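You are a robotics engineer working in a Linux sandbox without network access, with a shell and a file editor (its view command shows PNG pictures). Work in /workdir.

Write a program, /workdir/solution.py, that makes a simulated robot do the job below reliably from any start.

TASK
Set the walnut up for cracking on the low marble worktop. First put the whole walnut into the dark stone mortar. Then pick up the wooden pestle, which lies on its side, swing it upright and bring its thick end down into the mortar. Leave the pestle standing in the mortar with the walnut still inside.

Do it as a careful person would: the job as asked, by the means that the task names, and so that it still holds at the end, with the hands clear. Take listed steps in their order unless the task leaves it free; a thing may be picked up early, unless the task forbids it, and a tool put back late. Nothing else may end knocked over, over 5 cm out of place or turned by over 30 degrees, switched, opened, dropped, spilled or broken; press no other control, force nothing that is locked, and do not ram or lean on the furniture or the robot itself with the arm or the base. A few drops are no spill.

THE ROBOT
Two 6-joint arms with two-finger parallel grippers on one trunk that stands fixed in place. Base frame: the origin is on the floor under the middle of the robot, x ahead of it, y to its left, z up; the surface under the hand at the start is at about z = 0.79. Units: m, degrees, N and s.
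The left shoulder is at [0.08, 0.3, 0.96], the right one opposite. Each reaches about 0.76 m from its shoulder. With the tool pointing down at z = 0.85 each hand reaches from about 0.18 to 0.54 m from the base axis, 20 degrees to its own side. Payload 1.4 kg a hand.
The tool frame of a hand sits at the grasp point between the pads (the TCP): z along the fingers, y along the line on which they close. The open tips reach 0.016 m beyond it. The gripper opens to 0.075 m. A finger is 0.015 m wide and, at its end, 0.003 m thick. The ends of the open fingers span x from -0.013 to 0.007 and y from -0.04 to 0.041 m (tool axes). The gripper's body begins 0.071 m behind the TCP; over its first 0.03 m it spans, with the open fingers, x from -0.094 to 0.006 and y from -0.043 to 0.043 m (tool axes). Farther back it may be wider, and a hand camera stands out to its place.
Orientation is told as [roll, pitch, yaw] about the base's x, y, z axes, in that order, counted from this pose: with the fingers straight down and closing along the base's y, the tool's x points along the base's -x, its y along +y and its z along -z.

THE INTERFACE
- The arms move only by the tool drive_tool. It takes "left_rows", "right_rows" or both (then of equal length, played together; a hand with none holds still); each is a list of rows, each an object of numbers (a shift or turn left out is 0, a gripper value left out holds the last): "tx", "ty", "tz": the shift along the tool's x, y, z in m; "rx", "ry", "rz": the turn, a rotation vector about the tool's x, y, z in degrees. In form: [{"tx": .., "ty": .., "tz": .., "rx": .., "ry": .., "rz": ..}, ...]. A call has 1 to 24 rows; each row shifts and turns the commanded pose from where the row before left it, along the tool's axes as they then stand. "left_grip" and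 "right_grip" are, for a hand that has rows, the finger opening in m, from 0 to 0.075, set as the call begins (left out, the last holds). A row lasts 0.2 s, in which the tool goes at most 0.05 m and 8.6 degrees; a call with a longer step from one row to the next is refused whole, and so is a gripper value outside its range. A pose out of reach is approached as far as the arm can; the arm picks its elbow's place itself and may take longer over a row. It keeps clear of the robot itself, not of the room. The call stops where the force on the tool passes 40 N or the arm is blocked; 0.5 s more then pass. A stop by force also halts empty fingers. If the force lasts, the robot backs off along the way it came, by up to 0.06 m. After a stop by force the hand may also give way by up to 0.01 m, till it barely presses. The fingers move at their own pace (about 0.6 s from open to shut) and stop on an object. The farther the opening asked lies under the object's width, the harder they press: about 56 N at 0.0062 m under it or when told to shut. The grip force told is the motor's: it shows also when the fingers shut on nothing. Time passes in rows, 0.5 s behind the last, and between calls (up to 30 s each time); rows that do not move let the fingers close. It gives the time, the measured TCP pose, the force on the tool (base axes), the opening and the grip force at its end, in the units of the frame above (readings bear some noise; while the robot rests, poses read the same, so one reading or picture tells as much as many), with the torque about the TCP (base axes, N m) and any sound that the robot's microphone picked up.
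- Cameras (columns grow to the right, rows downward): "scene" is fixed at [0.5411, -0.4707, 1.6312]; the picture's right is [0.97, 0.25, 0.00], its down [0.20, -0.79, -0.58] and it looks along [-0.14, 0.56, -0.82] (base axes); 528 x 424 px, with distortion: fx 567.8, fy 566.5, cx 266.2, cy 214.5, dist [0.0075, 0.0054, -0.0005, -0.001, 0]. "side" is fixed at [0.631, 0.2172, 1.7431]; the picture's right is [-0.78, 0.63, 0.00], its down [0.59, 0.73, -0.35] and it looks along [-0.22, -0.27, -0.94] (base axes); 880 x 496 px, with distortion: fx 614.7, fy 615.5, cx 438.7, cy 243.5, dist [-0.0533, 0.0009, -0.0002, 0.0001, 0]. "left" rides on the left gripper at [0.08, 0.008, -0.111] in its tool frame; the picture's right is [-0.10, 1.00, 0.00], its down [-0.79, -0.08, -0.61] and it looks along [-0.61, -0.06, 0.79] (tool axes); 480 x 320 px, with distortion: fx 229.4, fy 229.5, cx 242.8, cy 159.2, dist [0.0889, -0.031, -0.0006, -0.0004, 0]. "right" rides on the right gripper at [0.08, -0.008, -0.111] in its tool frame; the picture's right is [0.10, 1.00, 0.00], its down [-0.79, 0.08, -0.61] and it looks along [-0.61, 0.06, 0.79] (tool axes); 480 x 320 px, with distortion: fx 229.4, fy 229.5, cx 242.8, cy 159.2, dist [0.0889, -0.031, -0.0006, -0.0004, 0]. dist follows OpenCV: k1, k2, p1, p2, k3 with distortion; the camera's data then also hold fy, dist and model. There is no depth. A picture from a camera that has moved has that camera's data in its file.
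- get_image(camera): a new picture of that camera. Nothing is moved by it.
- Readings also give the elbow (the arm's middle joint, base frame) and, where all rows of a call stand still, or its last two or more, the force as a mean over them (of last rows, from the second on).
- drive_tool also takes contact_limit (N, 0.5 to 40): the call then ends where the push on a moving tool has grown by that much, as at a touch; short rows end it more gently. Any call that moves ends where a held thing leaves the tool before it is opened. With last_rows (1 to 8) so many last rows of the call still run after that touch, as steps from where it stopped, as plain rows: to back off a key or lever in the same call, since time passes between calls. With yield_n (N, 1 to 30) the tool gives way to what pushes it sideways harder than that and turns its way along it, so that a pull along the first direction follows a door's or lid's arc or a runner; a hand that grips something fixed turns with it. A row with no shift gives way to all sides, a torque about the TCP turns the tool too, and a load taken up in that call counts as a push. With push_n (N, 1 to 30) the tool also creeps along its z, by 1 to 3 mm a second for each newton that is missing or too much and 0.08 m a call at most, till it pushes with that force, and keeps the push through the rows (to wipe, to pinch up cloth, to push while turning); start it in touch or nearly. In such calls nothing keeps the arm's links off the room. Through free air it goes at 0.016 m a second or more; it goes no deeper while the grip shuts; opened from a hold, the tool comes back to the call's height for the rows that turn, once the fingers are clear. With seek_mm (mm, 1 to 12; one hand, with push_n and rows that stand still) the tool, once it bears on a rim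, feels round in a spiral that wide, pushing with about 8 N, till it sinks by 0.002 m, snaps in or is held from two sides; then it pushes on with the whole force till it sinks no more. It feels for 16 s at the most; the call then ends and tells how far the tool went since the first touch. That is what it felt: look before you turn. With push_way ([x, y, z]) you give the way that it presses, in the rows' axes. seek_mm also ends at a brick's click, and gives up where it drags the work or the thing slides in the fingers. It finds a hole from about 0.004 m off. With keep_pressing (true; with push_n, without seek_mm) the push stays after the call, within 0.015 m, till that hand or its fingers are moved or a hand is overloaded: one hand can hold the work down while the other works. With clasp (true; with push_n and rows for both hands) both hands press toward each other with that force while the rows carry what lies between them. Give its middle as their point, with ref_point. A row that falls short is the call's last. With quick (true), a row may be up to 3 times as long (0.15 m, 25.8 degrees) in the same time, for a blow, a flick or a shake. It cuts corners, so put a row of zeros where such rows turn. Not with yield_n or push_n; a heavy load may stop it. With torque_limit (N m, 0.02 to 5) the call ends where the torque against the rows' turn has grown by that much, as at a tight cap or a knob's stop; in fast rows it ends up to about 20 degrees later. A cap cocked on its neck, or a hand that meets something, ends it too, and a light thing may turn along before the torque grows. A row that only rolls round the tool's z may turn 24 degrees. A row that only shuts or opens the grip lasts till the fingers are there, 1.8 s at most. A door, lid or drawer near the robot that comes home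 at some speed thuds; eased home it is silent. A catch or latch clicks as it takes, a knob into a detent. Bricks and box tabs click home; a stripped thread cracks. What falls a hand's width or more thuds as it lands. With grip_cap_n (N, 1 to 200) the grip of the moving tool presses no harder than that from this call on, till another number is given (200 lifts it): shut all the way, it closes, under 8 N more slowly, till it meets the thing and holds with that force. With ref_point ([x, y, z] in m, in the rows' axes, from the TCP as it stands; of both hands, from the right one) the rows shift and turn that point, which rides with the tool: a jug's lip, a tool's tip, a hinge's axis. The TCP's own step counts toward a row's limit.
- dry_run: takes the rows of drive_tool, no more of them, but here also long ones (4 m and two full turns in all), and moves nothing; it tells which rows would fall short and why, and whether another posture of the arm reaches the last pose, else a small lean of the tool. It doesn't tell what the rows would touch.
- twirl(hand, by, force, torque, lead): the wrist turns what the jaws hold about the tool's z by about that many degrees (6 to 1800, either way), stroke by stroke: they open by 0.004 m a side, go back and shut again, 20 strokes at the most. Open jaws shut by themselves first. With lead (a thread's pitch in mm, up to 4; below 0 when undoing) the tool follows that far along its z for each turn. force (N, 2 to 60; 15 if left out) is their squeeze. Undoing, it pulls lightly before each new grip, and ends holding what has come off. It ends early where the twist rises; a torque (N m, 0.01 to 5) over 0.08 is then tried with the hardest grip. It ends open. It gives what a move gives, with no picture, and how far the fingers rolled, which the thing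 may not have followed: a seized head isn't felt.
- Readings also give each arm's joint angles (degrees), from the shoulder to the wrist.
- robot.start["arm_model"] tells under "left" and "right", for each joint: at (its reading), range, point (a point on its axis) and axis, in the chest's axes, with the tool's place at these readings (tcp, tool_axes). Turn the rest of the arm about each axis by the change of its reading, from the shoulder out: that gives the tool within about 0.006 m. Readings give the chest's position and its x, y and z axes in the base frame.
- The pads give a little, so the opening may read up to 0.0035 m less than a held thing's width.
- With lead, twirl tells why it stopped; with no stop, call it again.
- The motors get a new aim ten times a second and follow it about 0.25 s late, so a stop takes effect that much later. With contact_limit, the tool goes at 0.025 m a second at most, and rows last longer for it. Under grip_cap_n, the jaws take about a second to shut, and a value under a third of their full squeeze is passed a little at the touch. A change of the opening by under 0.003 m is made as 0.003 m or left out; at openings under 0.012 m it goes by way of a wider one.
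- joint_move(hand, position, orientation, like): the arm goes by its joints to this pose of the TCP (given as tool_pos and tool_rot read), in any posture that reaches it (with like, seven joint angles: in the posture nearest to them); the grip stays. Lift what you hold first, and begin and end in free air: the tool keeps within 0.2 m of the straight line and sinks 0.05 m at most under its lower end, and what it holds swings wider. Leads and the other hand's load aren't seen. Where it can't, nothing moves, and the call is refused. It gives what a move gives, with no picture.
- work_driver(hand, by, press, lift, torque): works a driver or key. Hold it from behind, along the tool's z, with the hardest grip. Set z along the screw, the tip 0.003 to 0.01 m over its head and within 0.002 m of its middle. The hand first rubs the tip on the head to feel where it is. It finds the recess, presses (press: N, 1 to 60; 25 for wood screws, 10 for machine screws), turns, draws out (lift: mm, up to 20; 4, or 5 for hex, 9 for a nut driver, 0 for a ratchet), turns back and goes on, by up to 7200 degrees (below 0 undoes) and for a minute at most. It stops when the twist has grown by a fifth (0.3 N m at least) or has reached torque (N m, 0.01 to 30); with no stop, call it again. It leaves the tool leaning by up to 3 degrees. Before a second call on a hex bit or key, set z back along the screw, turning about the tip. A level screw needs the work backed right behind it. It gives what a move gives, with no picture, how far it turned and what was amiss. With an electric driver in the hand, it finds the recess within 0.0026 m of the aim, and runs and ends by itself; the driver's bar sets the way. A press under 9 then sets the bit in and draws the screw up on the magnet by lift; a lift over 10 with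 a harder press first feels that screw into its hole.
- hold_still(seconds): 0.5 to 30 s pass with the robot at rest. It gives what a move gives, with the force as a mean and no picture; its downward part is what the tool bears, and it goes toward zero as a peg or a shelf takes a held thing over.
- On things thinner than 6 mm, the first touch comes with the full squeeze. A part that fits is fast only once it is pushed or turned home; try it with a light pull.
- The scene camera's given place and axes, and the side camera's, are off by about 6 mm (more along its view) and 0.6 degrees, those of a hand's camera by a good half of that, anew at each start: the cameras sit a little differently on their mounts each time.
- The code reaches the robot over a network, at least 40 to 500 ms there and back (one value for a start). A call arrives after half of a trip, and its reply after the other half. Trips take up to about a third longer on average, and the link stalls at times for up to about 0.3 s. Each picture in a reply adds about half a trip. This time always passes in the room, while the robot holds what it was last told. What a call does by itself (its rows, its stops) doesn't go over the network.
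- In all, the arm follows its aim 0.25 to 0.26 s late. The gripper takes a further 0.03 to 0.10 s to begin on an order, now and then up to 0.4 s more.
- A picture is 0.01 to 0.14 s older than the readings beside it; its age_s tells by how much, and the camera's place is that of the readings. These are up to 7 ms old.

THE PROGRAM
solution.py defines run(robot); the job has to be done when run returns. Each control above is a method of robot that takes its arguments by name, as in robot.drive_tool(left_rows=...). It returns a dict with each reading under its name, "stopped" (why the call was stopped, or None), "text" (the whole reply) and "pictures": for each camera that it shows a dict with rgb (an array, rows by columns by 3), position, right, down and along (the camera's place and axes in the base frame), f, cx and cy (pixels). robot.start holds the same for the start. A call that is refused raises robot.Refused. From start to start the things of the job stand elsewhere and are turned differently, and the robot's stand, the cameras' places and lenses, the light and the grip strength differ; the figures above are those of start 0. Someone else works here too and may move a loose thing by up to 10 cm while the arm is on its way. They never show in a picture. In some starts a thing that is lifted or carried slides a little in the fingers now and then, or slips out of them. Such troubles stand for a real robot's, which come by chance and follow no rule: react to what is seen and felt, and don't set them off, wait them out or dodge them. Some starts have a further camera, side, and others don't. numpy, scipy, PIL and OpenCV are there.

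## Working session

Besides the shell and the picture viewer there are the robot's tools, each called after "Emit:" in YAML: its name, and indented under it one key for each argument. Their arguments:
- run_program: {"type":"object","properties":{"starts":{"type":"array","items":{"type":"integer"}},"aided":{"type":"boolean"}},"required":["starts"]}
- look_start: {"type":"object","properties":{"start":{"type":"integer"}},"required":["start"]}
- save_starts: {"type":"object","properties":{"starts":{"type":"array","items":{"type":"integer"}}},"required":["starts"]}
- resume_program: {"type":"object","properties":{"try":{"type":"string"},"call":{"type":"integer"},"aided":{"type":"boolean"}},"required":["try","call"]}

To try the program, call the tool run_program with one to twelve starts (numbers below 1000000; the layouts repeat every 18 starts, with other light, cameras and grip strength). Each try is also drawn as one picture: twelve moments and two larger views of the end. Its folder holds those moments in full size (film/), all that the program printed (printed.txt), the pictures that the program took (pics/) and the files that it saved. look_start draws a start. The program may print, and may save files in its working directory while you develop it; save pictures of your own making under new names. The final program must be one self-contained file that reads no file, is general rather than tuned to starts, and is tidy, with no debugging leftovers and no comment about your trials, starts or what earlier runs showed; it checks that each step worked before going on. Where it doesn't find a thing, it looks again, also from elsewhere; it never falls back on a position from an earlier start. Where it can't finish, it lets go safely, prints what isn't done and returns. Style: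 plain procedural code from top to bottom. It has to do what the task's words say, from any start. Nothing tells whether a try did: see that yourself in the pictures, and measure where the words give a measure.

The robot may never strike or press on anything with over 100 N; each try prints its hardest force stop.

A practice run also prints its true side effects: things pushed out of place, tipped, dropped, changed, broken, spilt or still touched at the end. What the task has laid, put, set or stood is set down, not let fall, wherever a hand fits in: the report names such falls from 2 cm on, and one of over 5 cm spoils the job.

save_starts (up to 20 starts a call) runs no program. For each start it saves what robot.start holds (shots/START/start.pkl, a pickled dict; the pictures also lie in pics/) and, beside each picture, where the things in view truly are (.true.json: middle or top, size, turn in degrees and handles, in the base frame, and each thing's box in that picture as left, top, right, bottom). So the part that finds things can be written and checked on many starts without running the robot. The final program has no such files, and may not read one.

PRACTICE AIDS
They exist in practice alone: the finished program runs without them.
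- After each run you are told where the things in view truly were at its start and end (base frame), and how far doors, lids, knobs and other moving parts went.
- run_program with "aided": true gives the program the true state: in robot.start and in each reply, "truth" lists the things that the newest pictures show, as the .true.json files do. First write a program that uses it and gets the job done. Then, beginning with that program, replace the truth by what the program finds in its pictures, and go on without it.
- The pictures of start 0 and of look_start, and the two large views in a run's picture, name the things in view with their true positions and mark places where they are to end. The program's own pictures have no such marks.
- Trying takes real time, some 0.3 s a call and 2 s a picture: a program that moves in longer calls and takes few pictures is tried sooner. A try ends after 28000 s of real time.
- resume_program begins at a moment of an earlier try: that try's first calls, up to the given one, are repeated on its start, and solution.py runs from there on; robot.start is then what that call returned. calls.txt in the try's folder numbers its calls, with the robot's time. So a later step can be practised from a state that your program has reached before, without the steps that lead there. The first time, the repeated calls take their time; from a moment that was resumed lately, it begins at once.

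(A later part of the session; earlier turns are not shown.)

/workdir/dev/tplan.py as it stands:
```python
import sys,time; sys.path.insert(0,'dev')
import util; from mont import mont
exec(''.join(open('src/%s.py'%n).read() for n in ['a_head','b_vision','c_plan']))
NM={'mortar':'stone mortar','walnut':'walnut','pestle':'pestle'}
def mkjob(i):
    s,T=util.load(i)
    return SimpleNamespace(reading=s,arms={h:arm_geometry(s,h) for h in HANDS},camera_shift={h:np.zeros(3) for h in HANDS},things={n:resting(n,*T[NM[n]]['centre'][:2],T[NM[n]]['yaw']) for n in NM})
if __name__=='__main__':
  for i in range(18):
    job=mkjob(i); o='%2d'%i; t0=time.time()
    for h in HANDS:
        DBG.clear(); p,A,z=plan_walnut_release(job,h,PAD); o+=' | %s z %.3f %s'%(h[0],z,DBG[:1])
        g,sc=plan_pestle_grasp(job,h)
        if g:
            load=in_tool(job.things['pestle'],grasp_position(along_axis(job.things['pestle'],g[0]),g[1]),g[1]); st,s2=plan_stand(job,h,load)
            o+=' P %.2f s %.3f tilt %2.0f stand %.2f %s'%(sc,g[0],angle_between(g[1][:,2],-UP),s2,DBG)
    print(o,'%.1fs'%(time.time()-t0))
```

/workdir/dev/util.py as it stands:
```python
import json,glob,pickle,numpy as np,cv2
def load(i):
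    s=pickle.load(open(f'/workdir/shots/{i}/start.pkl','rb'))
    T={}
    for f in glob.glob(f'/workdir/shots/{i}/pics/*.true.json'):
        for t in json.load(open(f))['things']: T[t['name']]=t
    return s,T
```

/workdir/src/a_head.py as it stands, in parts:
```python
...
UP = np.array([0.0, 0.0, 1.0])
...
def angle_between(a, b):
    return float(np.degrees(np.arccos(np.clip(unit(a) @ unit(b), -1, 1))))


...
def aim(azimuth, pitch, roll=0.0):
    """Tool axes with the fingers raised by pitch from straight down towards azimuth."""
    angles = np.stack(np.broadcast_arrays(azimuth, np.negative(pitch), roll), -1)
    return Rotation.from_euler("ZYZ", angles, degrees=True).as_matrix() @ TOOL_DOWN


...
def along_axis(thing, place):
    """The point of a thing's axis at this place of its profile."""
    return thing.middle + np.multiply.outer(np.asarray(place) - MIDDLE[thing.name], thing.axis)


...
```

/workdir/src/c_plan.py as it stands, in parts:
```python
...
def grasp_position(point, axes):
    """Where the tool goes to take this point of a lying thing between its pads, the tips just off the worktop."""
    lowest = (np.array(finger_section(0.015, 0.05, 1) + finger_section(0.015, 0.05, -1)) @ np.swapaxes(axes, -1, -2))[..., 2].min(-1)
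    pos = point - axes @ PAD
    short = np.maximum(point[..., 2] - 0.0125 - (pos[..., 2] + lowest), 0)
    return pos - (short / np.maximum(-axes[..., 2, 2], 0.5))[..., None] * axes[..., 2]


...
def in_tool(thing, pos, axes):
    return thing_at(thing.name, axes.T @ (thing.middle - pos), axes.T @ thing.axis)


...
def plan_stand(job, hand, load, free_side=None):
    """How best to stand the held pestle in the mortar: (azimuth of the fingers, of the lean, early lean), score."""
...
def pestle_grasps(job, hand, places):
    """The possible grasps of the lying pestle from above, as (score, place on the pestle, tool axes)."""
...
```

```bash
cd /workdir && cat > dev/t4.py <<'E'
import sys; sys.path.insert(0,'dev')
from tplan import *
h='left'
for i in range(18):
    job=mkjob(i); pe=job.things['pestle']; o='%2d'%i
    G=pestle_grasps(job,h,(0.128,)); o+=' grasp tilts %-12s'%([round(angle_between(g[2][:,2],-UP)) for g in G][:1])
    job.things.pop('pestle')
    for d in (-20,-10,0,10,15,20,25,30):
        A=aim(0,d); best=(-np.inf,)
        for s in (.118,.128,.14,.152):
            load=in_tool(pe,grasp_position(along_axis(pe,s),A),A); st,sc=plan_stand(job,h,load)
            best=max(best,(sc,s))
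        o+=' %d:%4.1f'%(d,best[0])
    print(o)
E
python3 dev/t4.py
```

```text
 0 grasp tilts [20]         -20: 3.1 -10: 3.1 0: 3.1 10: 2.0 15:-inf 20:-inf 25:-inf 30:-inf
 1 grasp tilts [30]         -20: 3.1 -10: 3.1 0: 3.1 10: 3.1 15: 2.0 20: 1.1 25:-inf 30:-inf
 2 grasp tilts [20]         -20: 3.1 -10: 3.1 0: 3.1 10: 2.1 15:-inf 20:-inf 25:-inf 30:-inf
 3 grasp tilts [20]         -20: 3.1 -10: 3.1 0: 3.1 10: 3.0 15: 2.0 20: 0.5 25:-inf 30:-inf
 4 grasp tilts [25]         -20:-inf -10: 2.3 0: 3.1 10: 3.1 15: 2.2 20: 1.3 25:-inf 30:-inf
 5 grasp tilts [10]         -20: 3.1 -10: 3.1 0: 3.1 10: 2.9 15: 1.9 20:-inf 25:-inf 30:-inf
 6 grasp tilts [15]         -20: 3.1 -10: 3.1 0: 3.1 10: 3.0 15: 2.0 20: 0.4 25:-inf 30:-inf
 7 grasp tilts [30]         -20: 3.1 -10: 3.1 0: 3.1 10: 3.1 15: 2.0 20: 1.0 25:-inf 30:-inf
 8 grasp tilts [20]         -20: 3.1 -10: 3.1 0: 3.1 10: 2.2 15: 0.7 20:-inf 25:-inf 30:-inf
 9 grasp tilts [10]         -20: 3.1 -10: 3.1 0: 3.1 10: 2.5 15: 1.2 20:-inf 25:-inf 30:-inf
10 grasp tilts [25]         -20:-inf -10: 2.4 0: 3.1 10: 3.1 15: 2.2 20: 1.3 25:-inf 30:-inf
11 grasp tilts [30]         -20: 3.1 -10: 3.1 0: 3.1 10: 3.1 15: 2.2 20: 0.7 25:-inf 30:-inf
12 grasp tilts [30]         -20:-inf -10: 3.1 0: 3.1 10: 3.1 15: 2.2 20: 1.0 25:-inf 30:-inf
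13 grasp tilts [20]         -20: 2.0 -10: 3.1 0: 3.1 10: 3.1 15: 2.2 20: 0.9 25:-inf 30:-inf
14 grasp tilts [30]         -20: 3.1 -10: 3.1 0: 3.1 10: 3.1 15: 2.1 20: 1.0 25:-inf 30:-inf
15 grasp tilts [15]         -20: 3.1 -10: 3.1 0: 3.1 10: 2.9 15: 1.5 20:-inf 25:-inf 30:-inf
16 grasp tilts [5]          -20: 3.1 -10: 3.1 0: 3.1 10: 3.1 15: 2.0 20: 0.9 25:-inf 30:-inf
17 grasp tilts [15]         -20: 3.1 -10: 3.1 0: 3.1 10: 2.1 15:-inf 20:-inf 25:-inf 30:-inf
```

```bash
cd /workdir && ls && wc -l src/*.py dev/*.py && cat src/a_head.py
```

```text
dev
pics
runs
shots
solution.py
src
start0
  217 src/a_head.py
  297 src/b_vision.py
  177 src/c_plan.py
   88 src/d_move.py
  110 src/e_steps.py
   35 dev/cal.py
   12 dev/crop.py
   19 dev/dbg.py
   22 dev/grip.py
   25 dev/kin.py
   12 dev/maps.py
   15 dev/mont.py
   63 dev/prof.py
   22 dev/stats.py
    9 dev/t2.py
   12 dev/t3.py
   14 dev/t4.py
   37 dev/tfind.py
   17 dev/tplan.py
    7 dev/util.py
   18 dev/vlog.py
 1228 total
"""Put the walnut into the mortar, then stand the pestle in it, thick end down.

Things are found by their colour and outline, first in the fixed cameras and then
closely in the camera of the working hand.  Hand poses are chosen by searching for
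reach and clearance.  Lengths are in m, angles in degrees, forces in N.
"""
import itertools
from types import SimpleNamespace

import cv2
import numpy as np
from scipy.ndimage import map_coordinates
from scipy.spatial import cKDTree
from scipy.spatial.transform import Rotation

HANDS = ("left", "right")
UP = np.array([0.0, 0.0, 1.0])
TOOL_DOWN = np.diag([-1.0, 1.0, -1.0])
TOP = 0.79                      # height of the worktop
OPEN = 0.075                    # widest finger opening

# Round things as (place along the axis, radius), the pestle from its thick end.
MORTAR = np.array([(0, .0414), (.008, .041), (.022, .035), (.035, .042), (.066, .058), (.11, .063), (.116, .0615)])
MORTAR_HOLLOW = np.array([(.116, .055), (.07, .050), (.043, .037), (.031, .022), (.031, 0)])
PESTLE = np.array([(0, .008), (.013, .018), (.045, .0145), (.128, .010), (.183, .0128), (.195, .006)])
WALNUT = np.array([(.0175 * (1 - np.cos(a)), .0153 * np.sin(a)) for a in np.linspace(0.15, np.pi - 0.15, 11)])
PROFILES = {"mortar": MORTAR, "pestle": PESTLE, "walnut": WALNUT}
MIDDLE = {"mortar": 0.058, "pestle": 0.0975, "walnut": 0.0175}      # along the axis
REST_HEIGHT = {"mortar": 0.058, "pestle": 0.0165, "walnut": 0.0155}  # of the middle
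# Corners of a finger's outline in its camera, from the outer side round the tip, off the pad's face.
FINGER_EDGE = np.array([(.006, .0218, -.045), (.004, .0088, -.0083), (.0064, .0027, .0146), (.0064, 0, .0146),
                        (-.0036, 0, .0146), (-.0325, 0, -.016)])
RIM = TOP + MORTAR[-1, 0]
FLOOR = TOP + MORTAR_HOLLOW[-1, 0]


class Trouble(Exception):
    """A step did not work."""


# ---------------------------------------------------------------- geometry

def unit(v):
    v = np.asarray(v, float)
    return v / np.maximum(np.linalg.norm(v, axis=-1, keepdims=True), 1e-12)


def turn(axis, degrees):
    return Rotation.from_rotvec(unit(axis) * np.radians(degrees)).as_matrix()


def angle_between(a, b):
    return float(np.degrees(np.arccos(np.clip(unit(a) @ unit(b), -1, 1))))


def heading(degrees):
    a = np.radians(degrees)
    return np.stack([np.cos(a), np.sin(a), np.zeros_like(a)], -1)


def aim(azimuth, pitch, roll=0.0):
    """Tool axes with the fingers raised by pitch from straight down towards azimuth."""
    angles = np.stack(np.broadcast_arrays(azimuth, np.negative(pitch), roll), -1)
    return Rotation.from_euler("ZYZ", angles, degrees=True).as_matrix() @ TOOL_DOWN


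def combinations(*values):
    return np.array(list(itertools.product(*values)), float).T


def thing_at(name, middle, axis):
    return SimpleNamespace(name=name, middle=np.array(middle, float), axis=unit(axis), quality=0.0)


def resting(name, x, y, yaw=0.0):
    axis = {"mortar": UP, "walnut": heading(yaw), "pestle": heading(yaw) - 0.03 * UP}[name]
    return thing_at(name, [x, y, TOP + REST_HEIGHT[name]], axis)


def along_axis(thing, place):
    """The point of a thing's axis at this place of its profile."""
    return thing.middle + np.multiply.outer(np.asarray(place) - MIDDLE[thing.name], thing.axis)


def surface_rings(thing, count=48):
    profile = PROFILES[thing.name]
    place = np.unique(np.r_[profile[:, 0], np.arange(profile[0, 0], profile[-1, 0], 0.006)])
    radius = np.interp(place, *profile.T)
    u = unit(np.cross(thing.axis, np.eye(3)[np.abs(thing.axis).argmin()]))
    a = np.linspace(0, 2 * np.pi, count, endpoint=False)[:, None]
    circle = np.cos(a) * u + np.sin(a) * np.cross(thing.axis, u)
    return along_axis(thing, place)[:, None] + radius[:, None, None] * circle


# ---------------------------------------------------------------- the arms

def arm_geometry(start, hand):
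    """Link lengths and joint ranges, from the robot's own description of the arm."""
    model = start["arm_model"][hand]
    point, tcp = np.array(model["point"]), np.array(model["tcp"])
    axes = np.array(model["tool_axes"]).T
    roll_axis, swing_axis = np.array(model["axis"][6]), np.array(model["axis"][5])
    wrist = point[5] + swing_axis * ((point[6] - point[5]) @ swing_axis)
    wrist_in_tool = axes.T @ (point[6] + roll_axis * ((wrist - point[6]) @ roll_axis) - tcp)
    upper, fore = point[3] - point[1], point[4] - point[3]
    crook = model["at"][3] - angle_between(upper, fore)
    ranges = np.array(model["range"])[[1, 3, 4, 5, 6]] - np.array([0, 0, 0, 90, 0])[:, None]
    return SimpleNamespace(
        base=np.array(start["chest position"]) + [point[0, 0], point[0, 1], point[1, 2]],
        offset=np.linalg.norm((point[1] - point[0])[:2]), upper=np.linalg.norm(upper), fore=np.linalg.norm(fore),
        link=np.linalg.norm(wrist - point[4]), wrist=wrist_in_tool, crook=crook, ranges=ranges)


def inverse(arm, pos, axes):
    """Joint angles for tool poses, and how many degrees they stay inside the arm's limits."""
    wrist = pos + axes @ arm.wrist - arm.base
    azimuth = np.degrees(np.arctan2(wrist[..., 1], wrist[..., 0]))
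    out, side = heading(azimuth), heading(azimuth + 90)
    x, y, z = axes[..., 0], axes[..., 1], axes[..., 2]
    pitch = np.arctan2((z * out).sum(-1), -z[..., 2])
    swing = np.degrees(np.arcsin(np.clip((z * side).sum(-1), -1, 1)))
    back = -np.cos(pitch)[..., None] * out - np.sin(pitch)[..., None] * UP
    roll = np.degrees(np.arctan2(-(back * y).sum(-1), (back * x).sum(-1)))
    far = np.hypot(wrist[..., 0], wrist[..., 1]) - arm.offset - arm.link * np.sin(pitch)
    high = wrist[..., 2] + arm.link * np.cos(pitch)
    span = np.hypot(far, high)
    bend = np.arccos(np.clip((span ** 2 - arm.upper ** 2 - arm.fore ** 2) / (2 * arm.upper * arm.fore), -1, 1))
    shoulder = np.degrees(np.arctan2(far, high) - np.arctan2(arm.fore * np.sin(bend), arm.upper + arm.fore * np.cos(bend)))
    elbow = np.degrees(bend) + arm.crook
    joints = np.stack([azimuth, shoulder, elbow, 180 - np.degrees(pitch) - shoulder - elbow, swing, roll], -1)
    spare = np.minimum(joints[..., 1:] - arm.ranges[:, 0], arm.ranges[:, 1] - joints[..., 1:]).min(-1)
    return joints, np.minimum(spare, 1000 * (arm.upper + arm.fore - span))   # 1 mm of stretch counts as a degree


def forward(arm, joints):
    """Tool poses for joint angles, and balls (middle, radius) that cover the arm's links."""
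    azimuth, shoulder, elbow, flex, swing, roll = np.moveaxis(joints, -1, 0)
    out = heading(azimuth)

    def leaning(degrees):
        a = np.radians(degrees)[..., None]
        return np.sin(a) * out + np.cos(a) * UP

    a = arm.base + arm.offset * out
    b = a + arm.upper * leaning(shoulder)
    c = b + arm.fore * leaning(shoulder + elbow - arm.crook)
    total = shoulder + elbow + flex
    wrist = c + arm.link * leaning(total)
    angles = np.stack([azimuth, total - 180, swing, -roll], -1).reshape(-1, 4)
    axes = (Rotation.from_euler("ZYX", angles[:, :3], degrees=True)
            * Rotation.from_euler("Z", angles[:, 3:], degrees=True)).as_matrix() @ TOOL_DOWN
    axes = axes.reshape(joints.shape[:-1] + (3, 3))
    middles = [a + (b - a) * k / 5 for k in range(5)] + [b + (c - b) * k / 5 for k in range(6)]
    middles += [wrist, wrist + 0.05 * leaning(total - 90) - 0.02 * leaning(total)]
    return wrist - axes @ arm.wrist, axes, np.stack(middles, -2), np.full(len(middles), 0.045)


def finger_section(z, gap, side):
    """The four corners of a finger's cross-section at this place of the tool's z."""
    back = np.interp(z, [-.057, -.045, -.016, .016], [-.094, -.066, -.034, -.005])
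    thick = np.interp(z, [-.057, -.045, -.008, .016], [.029, .022, .009, .003])
    return [(x, side * (gap / 2 + y), z) for x in (back, 0.007) for y in (0, thick)]


def hand_balls(hand, gap):
    """Points of the fingers and balls that cover the gripper and its camera, in tool axes."""
    points = []
    for z, side in itertools.product(np.r_[np.linspace(0.016, -0.057, 11), -0.071], (-1, 1)):
        _, back, _, front = np.array(finger_section(z, gap, side))
        points += [(*p, 0.0) for p in (back, (back + front) / 2, front)]
    points += [(x, y, -0.08, 0.012) for x in (-0.084, -0.044, -0.004) for y in (-0.036, 0, 0.036)]
    points += [(-0.044, 0, z, 0.032) for z in (-0.105, -0.135)]
    side = 0.008 if hand == "left" else -0.008
    points += [(x, side, -0.114, 0.008) for x in np.arange(-0.01, 0.07, 0.015)] + [(0.086, side, -0.118, 0.019)]
    points = np.array(points)
    return points[:, :3], points[:, 3]


def mortar_field():
    """Signed distance to the mortar's wall on a millimetre grid of height and radius."""
    solid = np.zeros((400, 300), np.uint8)
    outline = np.vstack([[(0, 0)], MORTAR, MORTAR_HOLLOW])
    cv2.fillPoly(solid, [np.round(outline[:, ::-1] * 1000).astype(np.int32)], 1)
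    outside = cv2.distanceTransform(1 - solid, cv2.DIST_L2, cv2.DIST_MASK_PRECISE)
    inside = cv2.distanceTransform(solid, cv2.DIST_L2, cv2.DIST_MASK_PRECISE)
    return (outside - inside) / 1000


MORTAR_FIELD = mortar_field()


def mortar_distance(mortar, points):
    radius = np.linalg.norm(points[..., :2] - mortar.middle[:2], axis=-1)
    row = np.clip(np.rint((points[..., 2] - TOP) * 1000), 0, 399).astype(int)
    return MORTAR_FIELD[row, np.clip(np.rint(radius * 1000), 0, 299).astype(int)]


def pestle_distance(pestle, points):
    place = np.clip((points - pestle.middle) @ pestle.axis + MIDDLE["pestle"], 0.01, 0.185)
    return np.linalg.norm(points - along_axis(pestle, place), axis=-1) - np.interp(place, *PESTLE.T)


def tool_pose(job, hand):
    rotation = Rotation.from_euler("xyz", job.reading[hand + "_tool_rot"], degrees=True)
    return np.array(job.reading[hand + "_tool_pos"], float), rotation.as_matrix() @ TOOL_DOWN


def finger_gap(job, hand):
    return job.reading[hand + "_finger_gap"]


def robot_balls(job, hand):
    """Balls that cover one arm and its hand as they stand now."""
    pos, axes = tool_pose(job, hand)
    _, _, links, link_radii = forward(job.arms[hand], inverse(job.arms[hand], pos, axes)[0])
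    points, radii = hand_balls(hand, finger_gap(job, hand))
    return np.vstack([links, pos + points @ axes.T]), np.r_[link_radii, radii]
```

```bash
cd /workdir && cat src/b_vision.py
```

```text
# ---------------------------------------------------------------- seeing

CELL = 0.004
GRID_X, GRID_Y = np.meshgrid(np.arange(0.20, 1.0, CELL), np.arange(-0.66, 0.52, CELL), indexing="ij")


def project(view, points):
    """Pixels of points, and their distance along the camera's view."""
    q = (np.asarray(points, float) - view.position) @ view.axes.T
    depth = np.maximum(q[..., 2], 1e-3)
    x, y = np.clip(q[..., 0] / depth, -1.6, 1.6), np.clip(q[..., 1] / depth, -1.6, 1.6)
    k1, k2, p1, p2, k3 = view.dist
    r2 = x * x + y * y
    near = np.minimum(r2, 2.0)
    gain = 1 + near * (k1 + near * (k2 + near * k3))
    u = x * gain + 2 * p1 * x * y + p2 * (r2 + 2 * x * x)
    v = y * gain + p1 * (r2 + 2 * y * y) + 2 * p2 * x * y
    return np.stack([view.f * u + view.cx, view.fy * v + view.cy], -1), q[..., 2]


def sample(image, pixels, outside=0.0):
    return map_coordinates(image, [pixels[..., 1], pixels[..., 0]], order=1, cval=outside)


def from_above(view, image, height):
    """A picture redrawn on the grid of the level plane at this height over the worktop."""
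    pixels, depth = project(view, np.stack([GRID_X, GRID_Y, np.full_like(GRID_X, TOP + height)], -1))
    return (sample(image, pixels) * (depth > 0.02)).astype(np.float32)


def fill_hull(mask, pixels):
    cv2.fillConvexPoly(mask, cv2.convexHull(np.round(pixels.reshape(-1, 2) * 8).astype(np.int32)), 1, shift=3)


def hide_robot(job, view):
    """Mark the pixels that the robot itself may cover."""
    hidden = np.zeros(view.rgb.shape[:2], np.uint8)
    for hand in HANDS:
        if hand == view.camera:
            pos, axes = tool_pose(job, hand)
            gap = finger_gap(job, hand)
            parts = [[finger_section(z, gap, side) for z in ends]
                     for side in (-1, 1) for ends in ((0.016, -0.025), (-0.025, -0.057))]
            parts.append([finger_section(z, gap, side) for side in (-1, 1) for z in (-0.054, -0.075)])
            for part in parts:
                fill_hull(hidden, project(view, pos + np.reshape(part, (-1, 3)) @ axes.T)[0])
            hidden = cv2.dilate(hidden, np.ones((7, 7), np.uint8))
        else:
            middles, radii = robot_balls(job, hand)
            pixels, depth = project(view, middles)
            for pixel, distance, radius in zip(pixels, depth, radii):
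                if distance > 0.08:
                    cv2.circle(hidden, (int(pixel[0]), int(pixel[1])), int(view.f * (0.8 * radius + 0.011) / distance), 1, -1)
    view.free = (1 - hidden).astype(np.float32)


def make_view(job, camera, picture):
    """A picture with its camera's data and maps of what is brown, dark or bare marble."""
    view = SimpleNamespace(
        camera=camera, rgb=np.asarray(picture["rgb"], np.float32), position=np.array(picture["position"], float),
        axes=np.array([picture["right"], picture["down"], picture["along"]], float),
        f=picture["f"], fy=picture.get("fy", picture["f"]), cx=picture["cx"], cy=picture["cy"],
        dist=np.r_[picture.get("dist", []), np.zeros(5)][:5], pivot=None)
    if camera in HANDS:
        view.pivot, axes = tool_pose(job, camera)
        view.position += axes @ job.camera_shift[camera]
    hide_robot(job, view)

    # The marble is grey: its colour gives the white balance and the level of light.
    smooth = cv2.GaussianBlur(view.rgb, (0, 0), 1.0)
    pixels, depth = project(view, np.stack([GRID_X, GRID_Y, np.full_like(GRID_X, TOP)], -1))
    worktop = (GRID_X > 0.39) & (GRID_X < 0.95) & (GRID_Y < 0.42) & (depth > 0.02) & (sample(view.free, pixels) > 0.99)
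    columns, rows = np.round(pixels[worktop]).astype(int).T
    colours = smooth[rows, columns] if len(rows) > 50 else smooth.reshape(-1, 3)[::7]
    marble = np.median(colours[colours.sum(1) >= np.percentile(colours.sum(1), 40)], axis=0) + 1e-3
    red, green, blue = np.moveaxis(smooth / marble, -1, 0)
    view.balanced = cv2.GaussianBlur(view.rgb, (0, 0), 0.7) / marble
    view.light = (red + green + blue) / 3
    redness = (red - green) / (3 * view.light + 0.12)
    warmth = (red - blue) / (3 * view.light + 0.12)
    view.warmth=redness*2
    view.brown = np.clip((redness - 0.042) / 0.03, 0, 1) * np.clip((warmth - 0.08) / 0.05, 0, 1)
    view.dark = np.clip((0.56 - view.light) / 0.2, 0, 1) * (1 - view.brown)
    view.marble = np.clip((0.11 - np.abs(warmth)) / 0.05, 0, 1) * np.clip((view.light - 0.22) / 0.12, 0, 1)
    return view


def look(job, camera):
    return make_view(job, camera, job.robot.get_image(camera=camera)["pictures"][camera])


def silhouette(view, thing):
    mask = np.zeros(view.free.shape, np.uint8)
    pixels, depth = project(view, surface_rings(thing, 24))
    for k in range(len(pixels) - 1):
        if depth[k:k + 2].min() > 0.01:
            fill_hull(mask, pixels[k:k + 2])
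    return mask


def outline_points(view, thing):
    """Points of a thing's surface that make its outline in the picture, with the outward normals there."""
    rings = surface_rings(thing, 72 if thing.name == "mortar" else 36)
    pixels, depth = project(view, rings)
    if depth.min() < 0.015:
        keep = depth.min(1) > 0.015
        rings, pixels = rings[keep], pixels[keep]
    if len(rings) < 2:
        return np.zeros((0, 3)), np.zeros((0, 2)), np.zeros((0, 2))
    flat = pixels.reshape(-1, 2)
    zoom = 480 / np.ptp(flat, axis=0).max()
    corner = flat.min(0) - 4 / zoom
    canvas = np.zeros((492, 492), np.uint8)
    for k in range(len(pixels) - 1):
        fill_hull(canvas, (pixels[k:k + 2] - corner) * zoom)
    contour = max(cv2.findContours(canvas, cv2.RETR_EXTERNAL, cv2.CHAIN_APPROX_NONE)[0], key=len)[:, 0] / zoom + corner
    tangent = unit(np.roll(contour, -8, 0) - np.roll(contour, 8, 0))
    step = max(1, len(contour) // 140)
    contour, normals = contour[::step], np.c_[-tangent[::step, 1], tangent[::step, 0]]
    return rings.reshape(-1, 3)[cKDTree(flat).query(contour)[1]], contour, normals


def find_edges(view, name, contour, normals, reach, free):
    """Along each normal, the offset of the best edge from the thing's colour to its background."""
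    offsets = np.linspace(-reach - 1, reach + 1, int(min(4 * reach + 5, 61)))
    spots = contour[:, None] + offsets[:, None] * normals[:, None]
    red, green, blue = np.moveaxis(view.balanced, -1, 0)
    feature = (green + blue) / 2 if name == "mortar" else blue - 0.6 * red
    if name == "pestle":
        feature = feature - 0.12 * view.brown
    width = max(1.0, offsets[1] - offsets[0])
    across = width * normals[:, None]
    rise = sample(feature, spots + across, np.nan) - sample(feature, spots - across, np.nan)
    inner = sample(view.brown, spots - 2.5 * across)
    rise = rise * (1 - inner if name == "mortar" else 0.25 + 0.75 * inner)
    usable = np.isfinite(rise) & (sample(free, spots + 2 * across) > 0.99) & (sample(free, spots - 2 * across) > 0.99)
    rise = np.where(usable, rise, 0.0)
    best = np.clip((rise * np.exp(-0.3 * (offsets / reach) ** 2)).argmax(1), 1, len(offsets) - 2)
    before, peak, after = (rise[np.arange(len(best)), best + k] for k in (-1, 0, 1))
    between = np.clip(0.5 * (before - after) / np.minimum(before - 2 * peak + after, -1e-6), -0.5, 0.5)
    visible = usable[:, len(offsets) // 2]
    return offsets[best] + between * (offsets[1] - offsets[0]), np.clip(peak / 0.06, 0, 1) * visible, visible


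def fit_outline(view, guess, shift_spread, turn_spread, search, cover=()):
    """Move a thing's model until its outline lies on the picture's edges.

    The spreads tell how far it may be shifted and turned, as 3 x 3 matrices whose columns are
    one standard deviation each.  It turns about the view's pivot, or else about its middle.
    """
    free = view.free.copy()
    for other in cover:
        free[cv2.dilate(silhouette(view, other), np.ones((5, 5), np.uint8)) > 0] = 0
    pivot = guess.middle if view.pivot is None else view.pivot
    spread = np.zeros((6, 6))
    spread[:3, :3], spread[3:, 3:] = shift_spread, np.radians(turn_spread)

    def placed(state):
        change = spread @ state
        rotation = Rotation.from_rotvec(change[3:])
        tilt = Rotation.from_rotvec(change[3:] * [1, 1, 0]) if view.pivot is not None else rotation
        return pivot + tilt.apply(guess.middle + change[:3] - pivot), rotation

    state, thing = np.zeros(6), guess
    per_metre = view.f / max(np.linalg.norm(guess.middle - view.position), 0.05)
    close = max(1.2, 0.0015 * per_metre)
    for share in (1, 1, 0.6, 0.4, 0.2, 0.1, 0, 0):
        middle, rotation = placed(state)
        thing = thing_at(guess.name, middle, rotation.apply(guess.axis))
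        points, contour, normals = outline_points(view, thing)
        if len(points) == 0:
            return thing
        reach = max(2 * close, share * search * per_metre)
        offset, strength, visible = find_edges(view, guess.name, contour, normals, reach, free)
        local = rotation.inv().apply(points - middle)
        slopes = []
        for nudge in np.eye(6) * 0.01:
            moved, turned = placed(state + nudge)
            slopes.append(((project(view, moved + turned.apply(local))[0] - project(view, points)[0]) * normals).sum(1) / 0.01)
        slopes, step = np.array(slopes).T, np.zeros(6)
        for scale in (reach, reach / 2, reach / 3, reach / 4):
            weight = strength / (1 + ((offset - slopes @ step) / scale) ** 2) ** 2 / (2 * max(close, reach / 4)) ** 2
            step = np.linalg.solve(slopes.T @ (slopes * weight[:, None]) + np.eye(6), slopes.T @ (weight * offset) - state)
        state = state + step
    agree = strength * (np.abs(offset) < close)
    thing.seen = visible.mean()
    thing.quality = agree.sum() / max(visible.sum(), 0.3 * len(visible))
    mask = silhouette(view, thing)
    margin = np.ones((2 * int(0.008 * per_metre) + 1,) * 2, np.uint8)
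    inside, around = mask * free, (cv2.dilate(mask, margin) - mask) * free
    if guess.name == "mortar":
        thing.filled = (inside * (1 - view.brown)).sum() / max(inside.sum(), 1)
    else:
        thing.filled = (inside * view.brown).sum() / max(inside.sum() + (around * view.brown).sum(), 1)
    rim = contour + normals * max(3.0, 0.005 * per_metre)
    thing.apart = (sample(view.marble, rim) * visible).sum() / max(visible.sum(), 1)
    thing.strain = np.linalg.norm(state)
    return thing


def fit_resting(view, guess, search, cover=()):
    """Fit a thing that stands on the worktop; a hand's camera may be tilted from where it is read."""
    tilt = 0.3 if view.pivot is None else 3.0
    yaw = {"mortar": 0.01, "pestle": 15.0, "walnut": 60.0}[guess.name]
    return fit_outline(view, guess, np.diag([0.03, 0.03, 0.004]), np.diag([tilt, tilt, yaw]), search, cover)


def share_under(evidence, free, kernel):
    """How much of a template's visible part shows the evidence, at every cell of the grid."""
    kernel = kernel.astype(np.float32) / kernel.sum()
    seen = cv2.filter2D(free, -1, kernel, borderType=cv2.BORDER_CONSTANT)
    return cv2.filter2D(evidence, -1, kernel, borderType=cv2.BORDER_CONSTANT) / np.maximum(seen, 0.5)


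def candidates(view, name, allowed, cover):
    """The places on the worktop where the colours best match a thing's template."""
    free = view.free.copy()
    for other in cover:
        free[silhouette(view, other) > 0] = 0
    dx, dy = np.mgrid[-30:31, -30:31] * CELL
    radius = np.hypot(dx, dy)
    colour = (view.dark if name == "mortar" else view.brown) * free
    if name == "mortar":
        layers = [(from_above(view, colour, h), from_above(view, free, h), r) for h, r in MORTAR[[0, 4, 6]]]
        scores = [sum(share_under(e, f, radius < r) - share_under(e, f, np.abs(radius - r - 0.014) < 0.008)
                      for e, f, r in layers) / 2]
        yaws = [0.0]
    else:
        evidence, seen = from_above(view, colour, 0.016), from_above(view, free, 0.016)
        if name == "walnut":
            templates, yaws = [(radius < 0.014, np.abs(radius - 0.032) < 0.007)], [0.0]
        else:
            templates, yaws = [], np.arange(0, 180, 7.5)
            for c, s, _ in heading(yaws):
                off = np.hypot(np.maximum(np.abs(c * dx + s * dy) - 0.083, 0), c * dy - s * dx)
                templates.append((off < 0.011, np.abs(off - 0.029) < 0.007))
        scores = [share_under(evidence, seen, core) - 1.5 * share_under(evidence, seen, halo) for core, halo in templates]
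    scores = np.array(scores)
    best, found = np.where(allowed, scores.max(0), 0), []
    while len(found) < 4 and best.max() > 0.2:
        cell = np.unravel_index(best.argmax(), best.shape)
        found.append((GRID_X[cell], GRID_Y[cell], yaws[scores[:, cell[0], cell[1]].argmax()]))
        best[np.hypot(GRID_X - GRID_X[cell], GRID_Y - GRID_Y[cell]) < 0.04] = 0
    return found


def certainty(fit):
    return fit.quality * fit.filled ** 2 * fit.apart * fit.seen ** 0.5


def find_in_view(view, name, near=None, within=0.2, cover=()):
    """Find a thing that rests on the worktop in one picture; None if it does not show."""
    allowed = (GRID_X > 0.27) & (GRID_X < 0.92) & (GRID_Y > -0.58) & (GRID_Y < 0.45)
    if near is not None:
        allowed &= np.hypot(GRID_X - near[0], GRID_Y - near[1]) < within
    fits = []
    for x, y, yaw in candidates(view, name, allowed, cover):
        for flip in {"mortar": (0,), "walnut": (0, 90), "pestle": (0, 180)}[name]:
            fit = fit_resting(view, resting(name, x, y, yaw + flip), 0.012 if name == "walnut" else 0.02, cover)
            DEBUG_FITS.append(fit)
            if fit.quality > 0.45 and fit.seen > 0.3 and fit.filled > 0.6 and fit.apart > 0.45:
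                fits.append(fit)
    return max(fits, key=certainty, default=None)
DEBUG_FITS=[]


def finger_outline(gap):
    """Points on the fingers' edges as the hand's camera sees them, and the edges' directions, in tool axes."""
    points, directions = [], []
    for side in (-1, 1):
        corners = (FINGER_EDGE + [0, gap / 2, 0]) * [1, side, 1]
        for a, b, count in zip(corners[:-1], corners[1:], (8, 12, 5, 6, 10)):
            points += [a + (b - a) * (k + 0.5) / count for k in range(count)]
            directions += [unit(b - a) * side] * count
    return np.array(points), np.array(directions)


def calibrate_camera(job, view):
    """Find how far a hand's camera sits from its given place, from where the fingers show."""
    pos, axes = tool_pose(job, view.camera)
    points, directions = finger_outline(finger_gap(job, view.camera))
    points = pos + points @ axes.T
    tangents = unit(project(view, points + 0.001 * directions @ axes.T)[0] - project(view, points)[0])
    normals = np.c_[-tangents[:, 1], tangents[:, 0]]
    light = np.log(view.balanced.mean(-1) + 0.05)
    shift = np.zeros(3)
    for step, count, blur in ((0.0012, 11, 1.5), (0.0005, 4, 0.8), (0.0002, 3, 0.4)):
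        smooth = cv2.GaussianBlur(light, (0, 0), blur)
        steps = np.arange(-count, count + 1) * step
        shifts = shift + combinations(steps, steps, 2.2 * steps).T @ view.axes
        pixels = project(view, points - shifts[:, None])[0]
        rise = sample(smooth, pixels + blur * 2 * normals) - sample(smooth, pixels - blur * 2 * normals)
        scores = np.tanh(np.maximum(rise, -0.5 * rise) / 0.4).mean(1)
        shift = shifts[scores.argmax()]
    return axes.T @ shift, scores.max()
```

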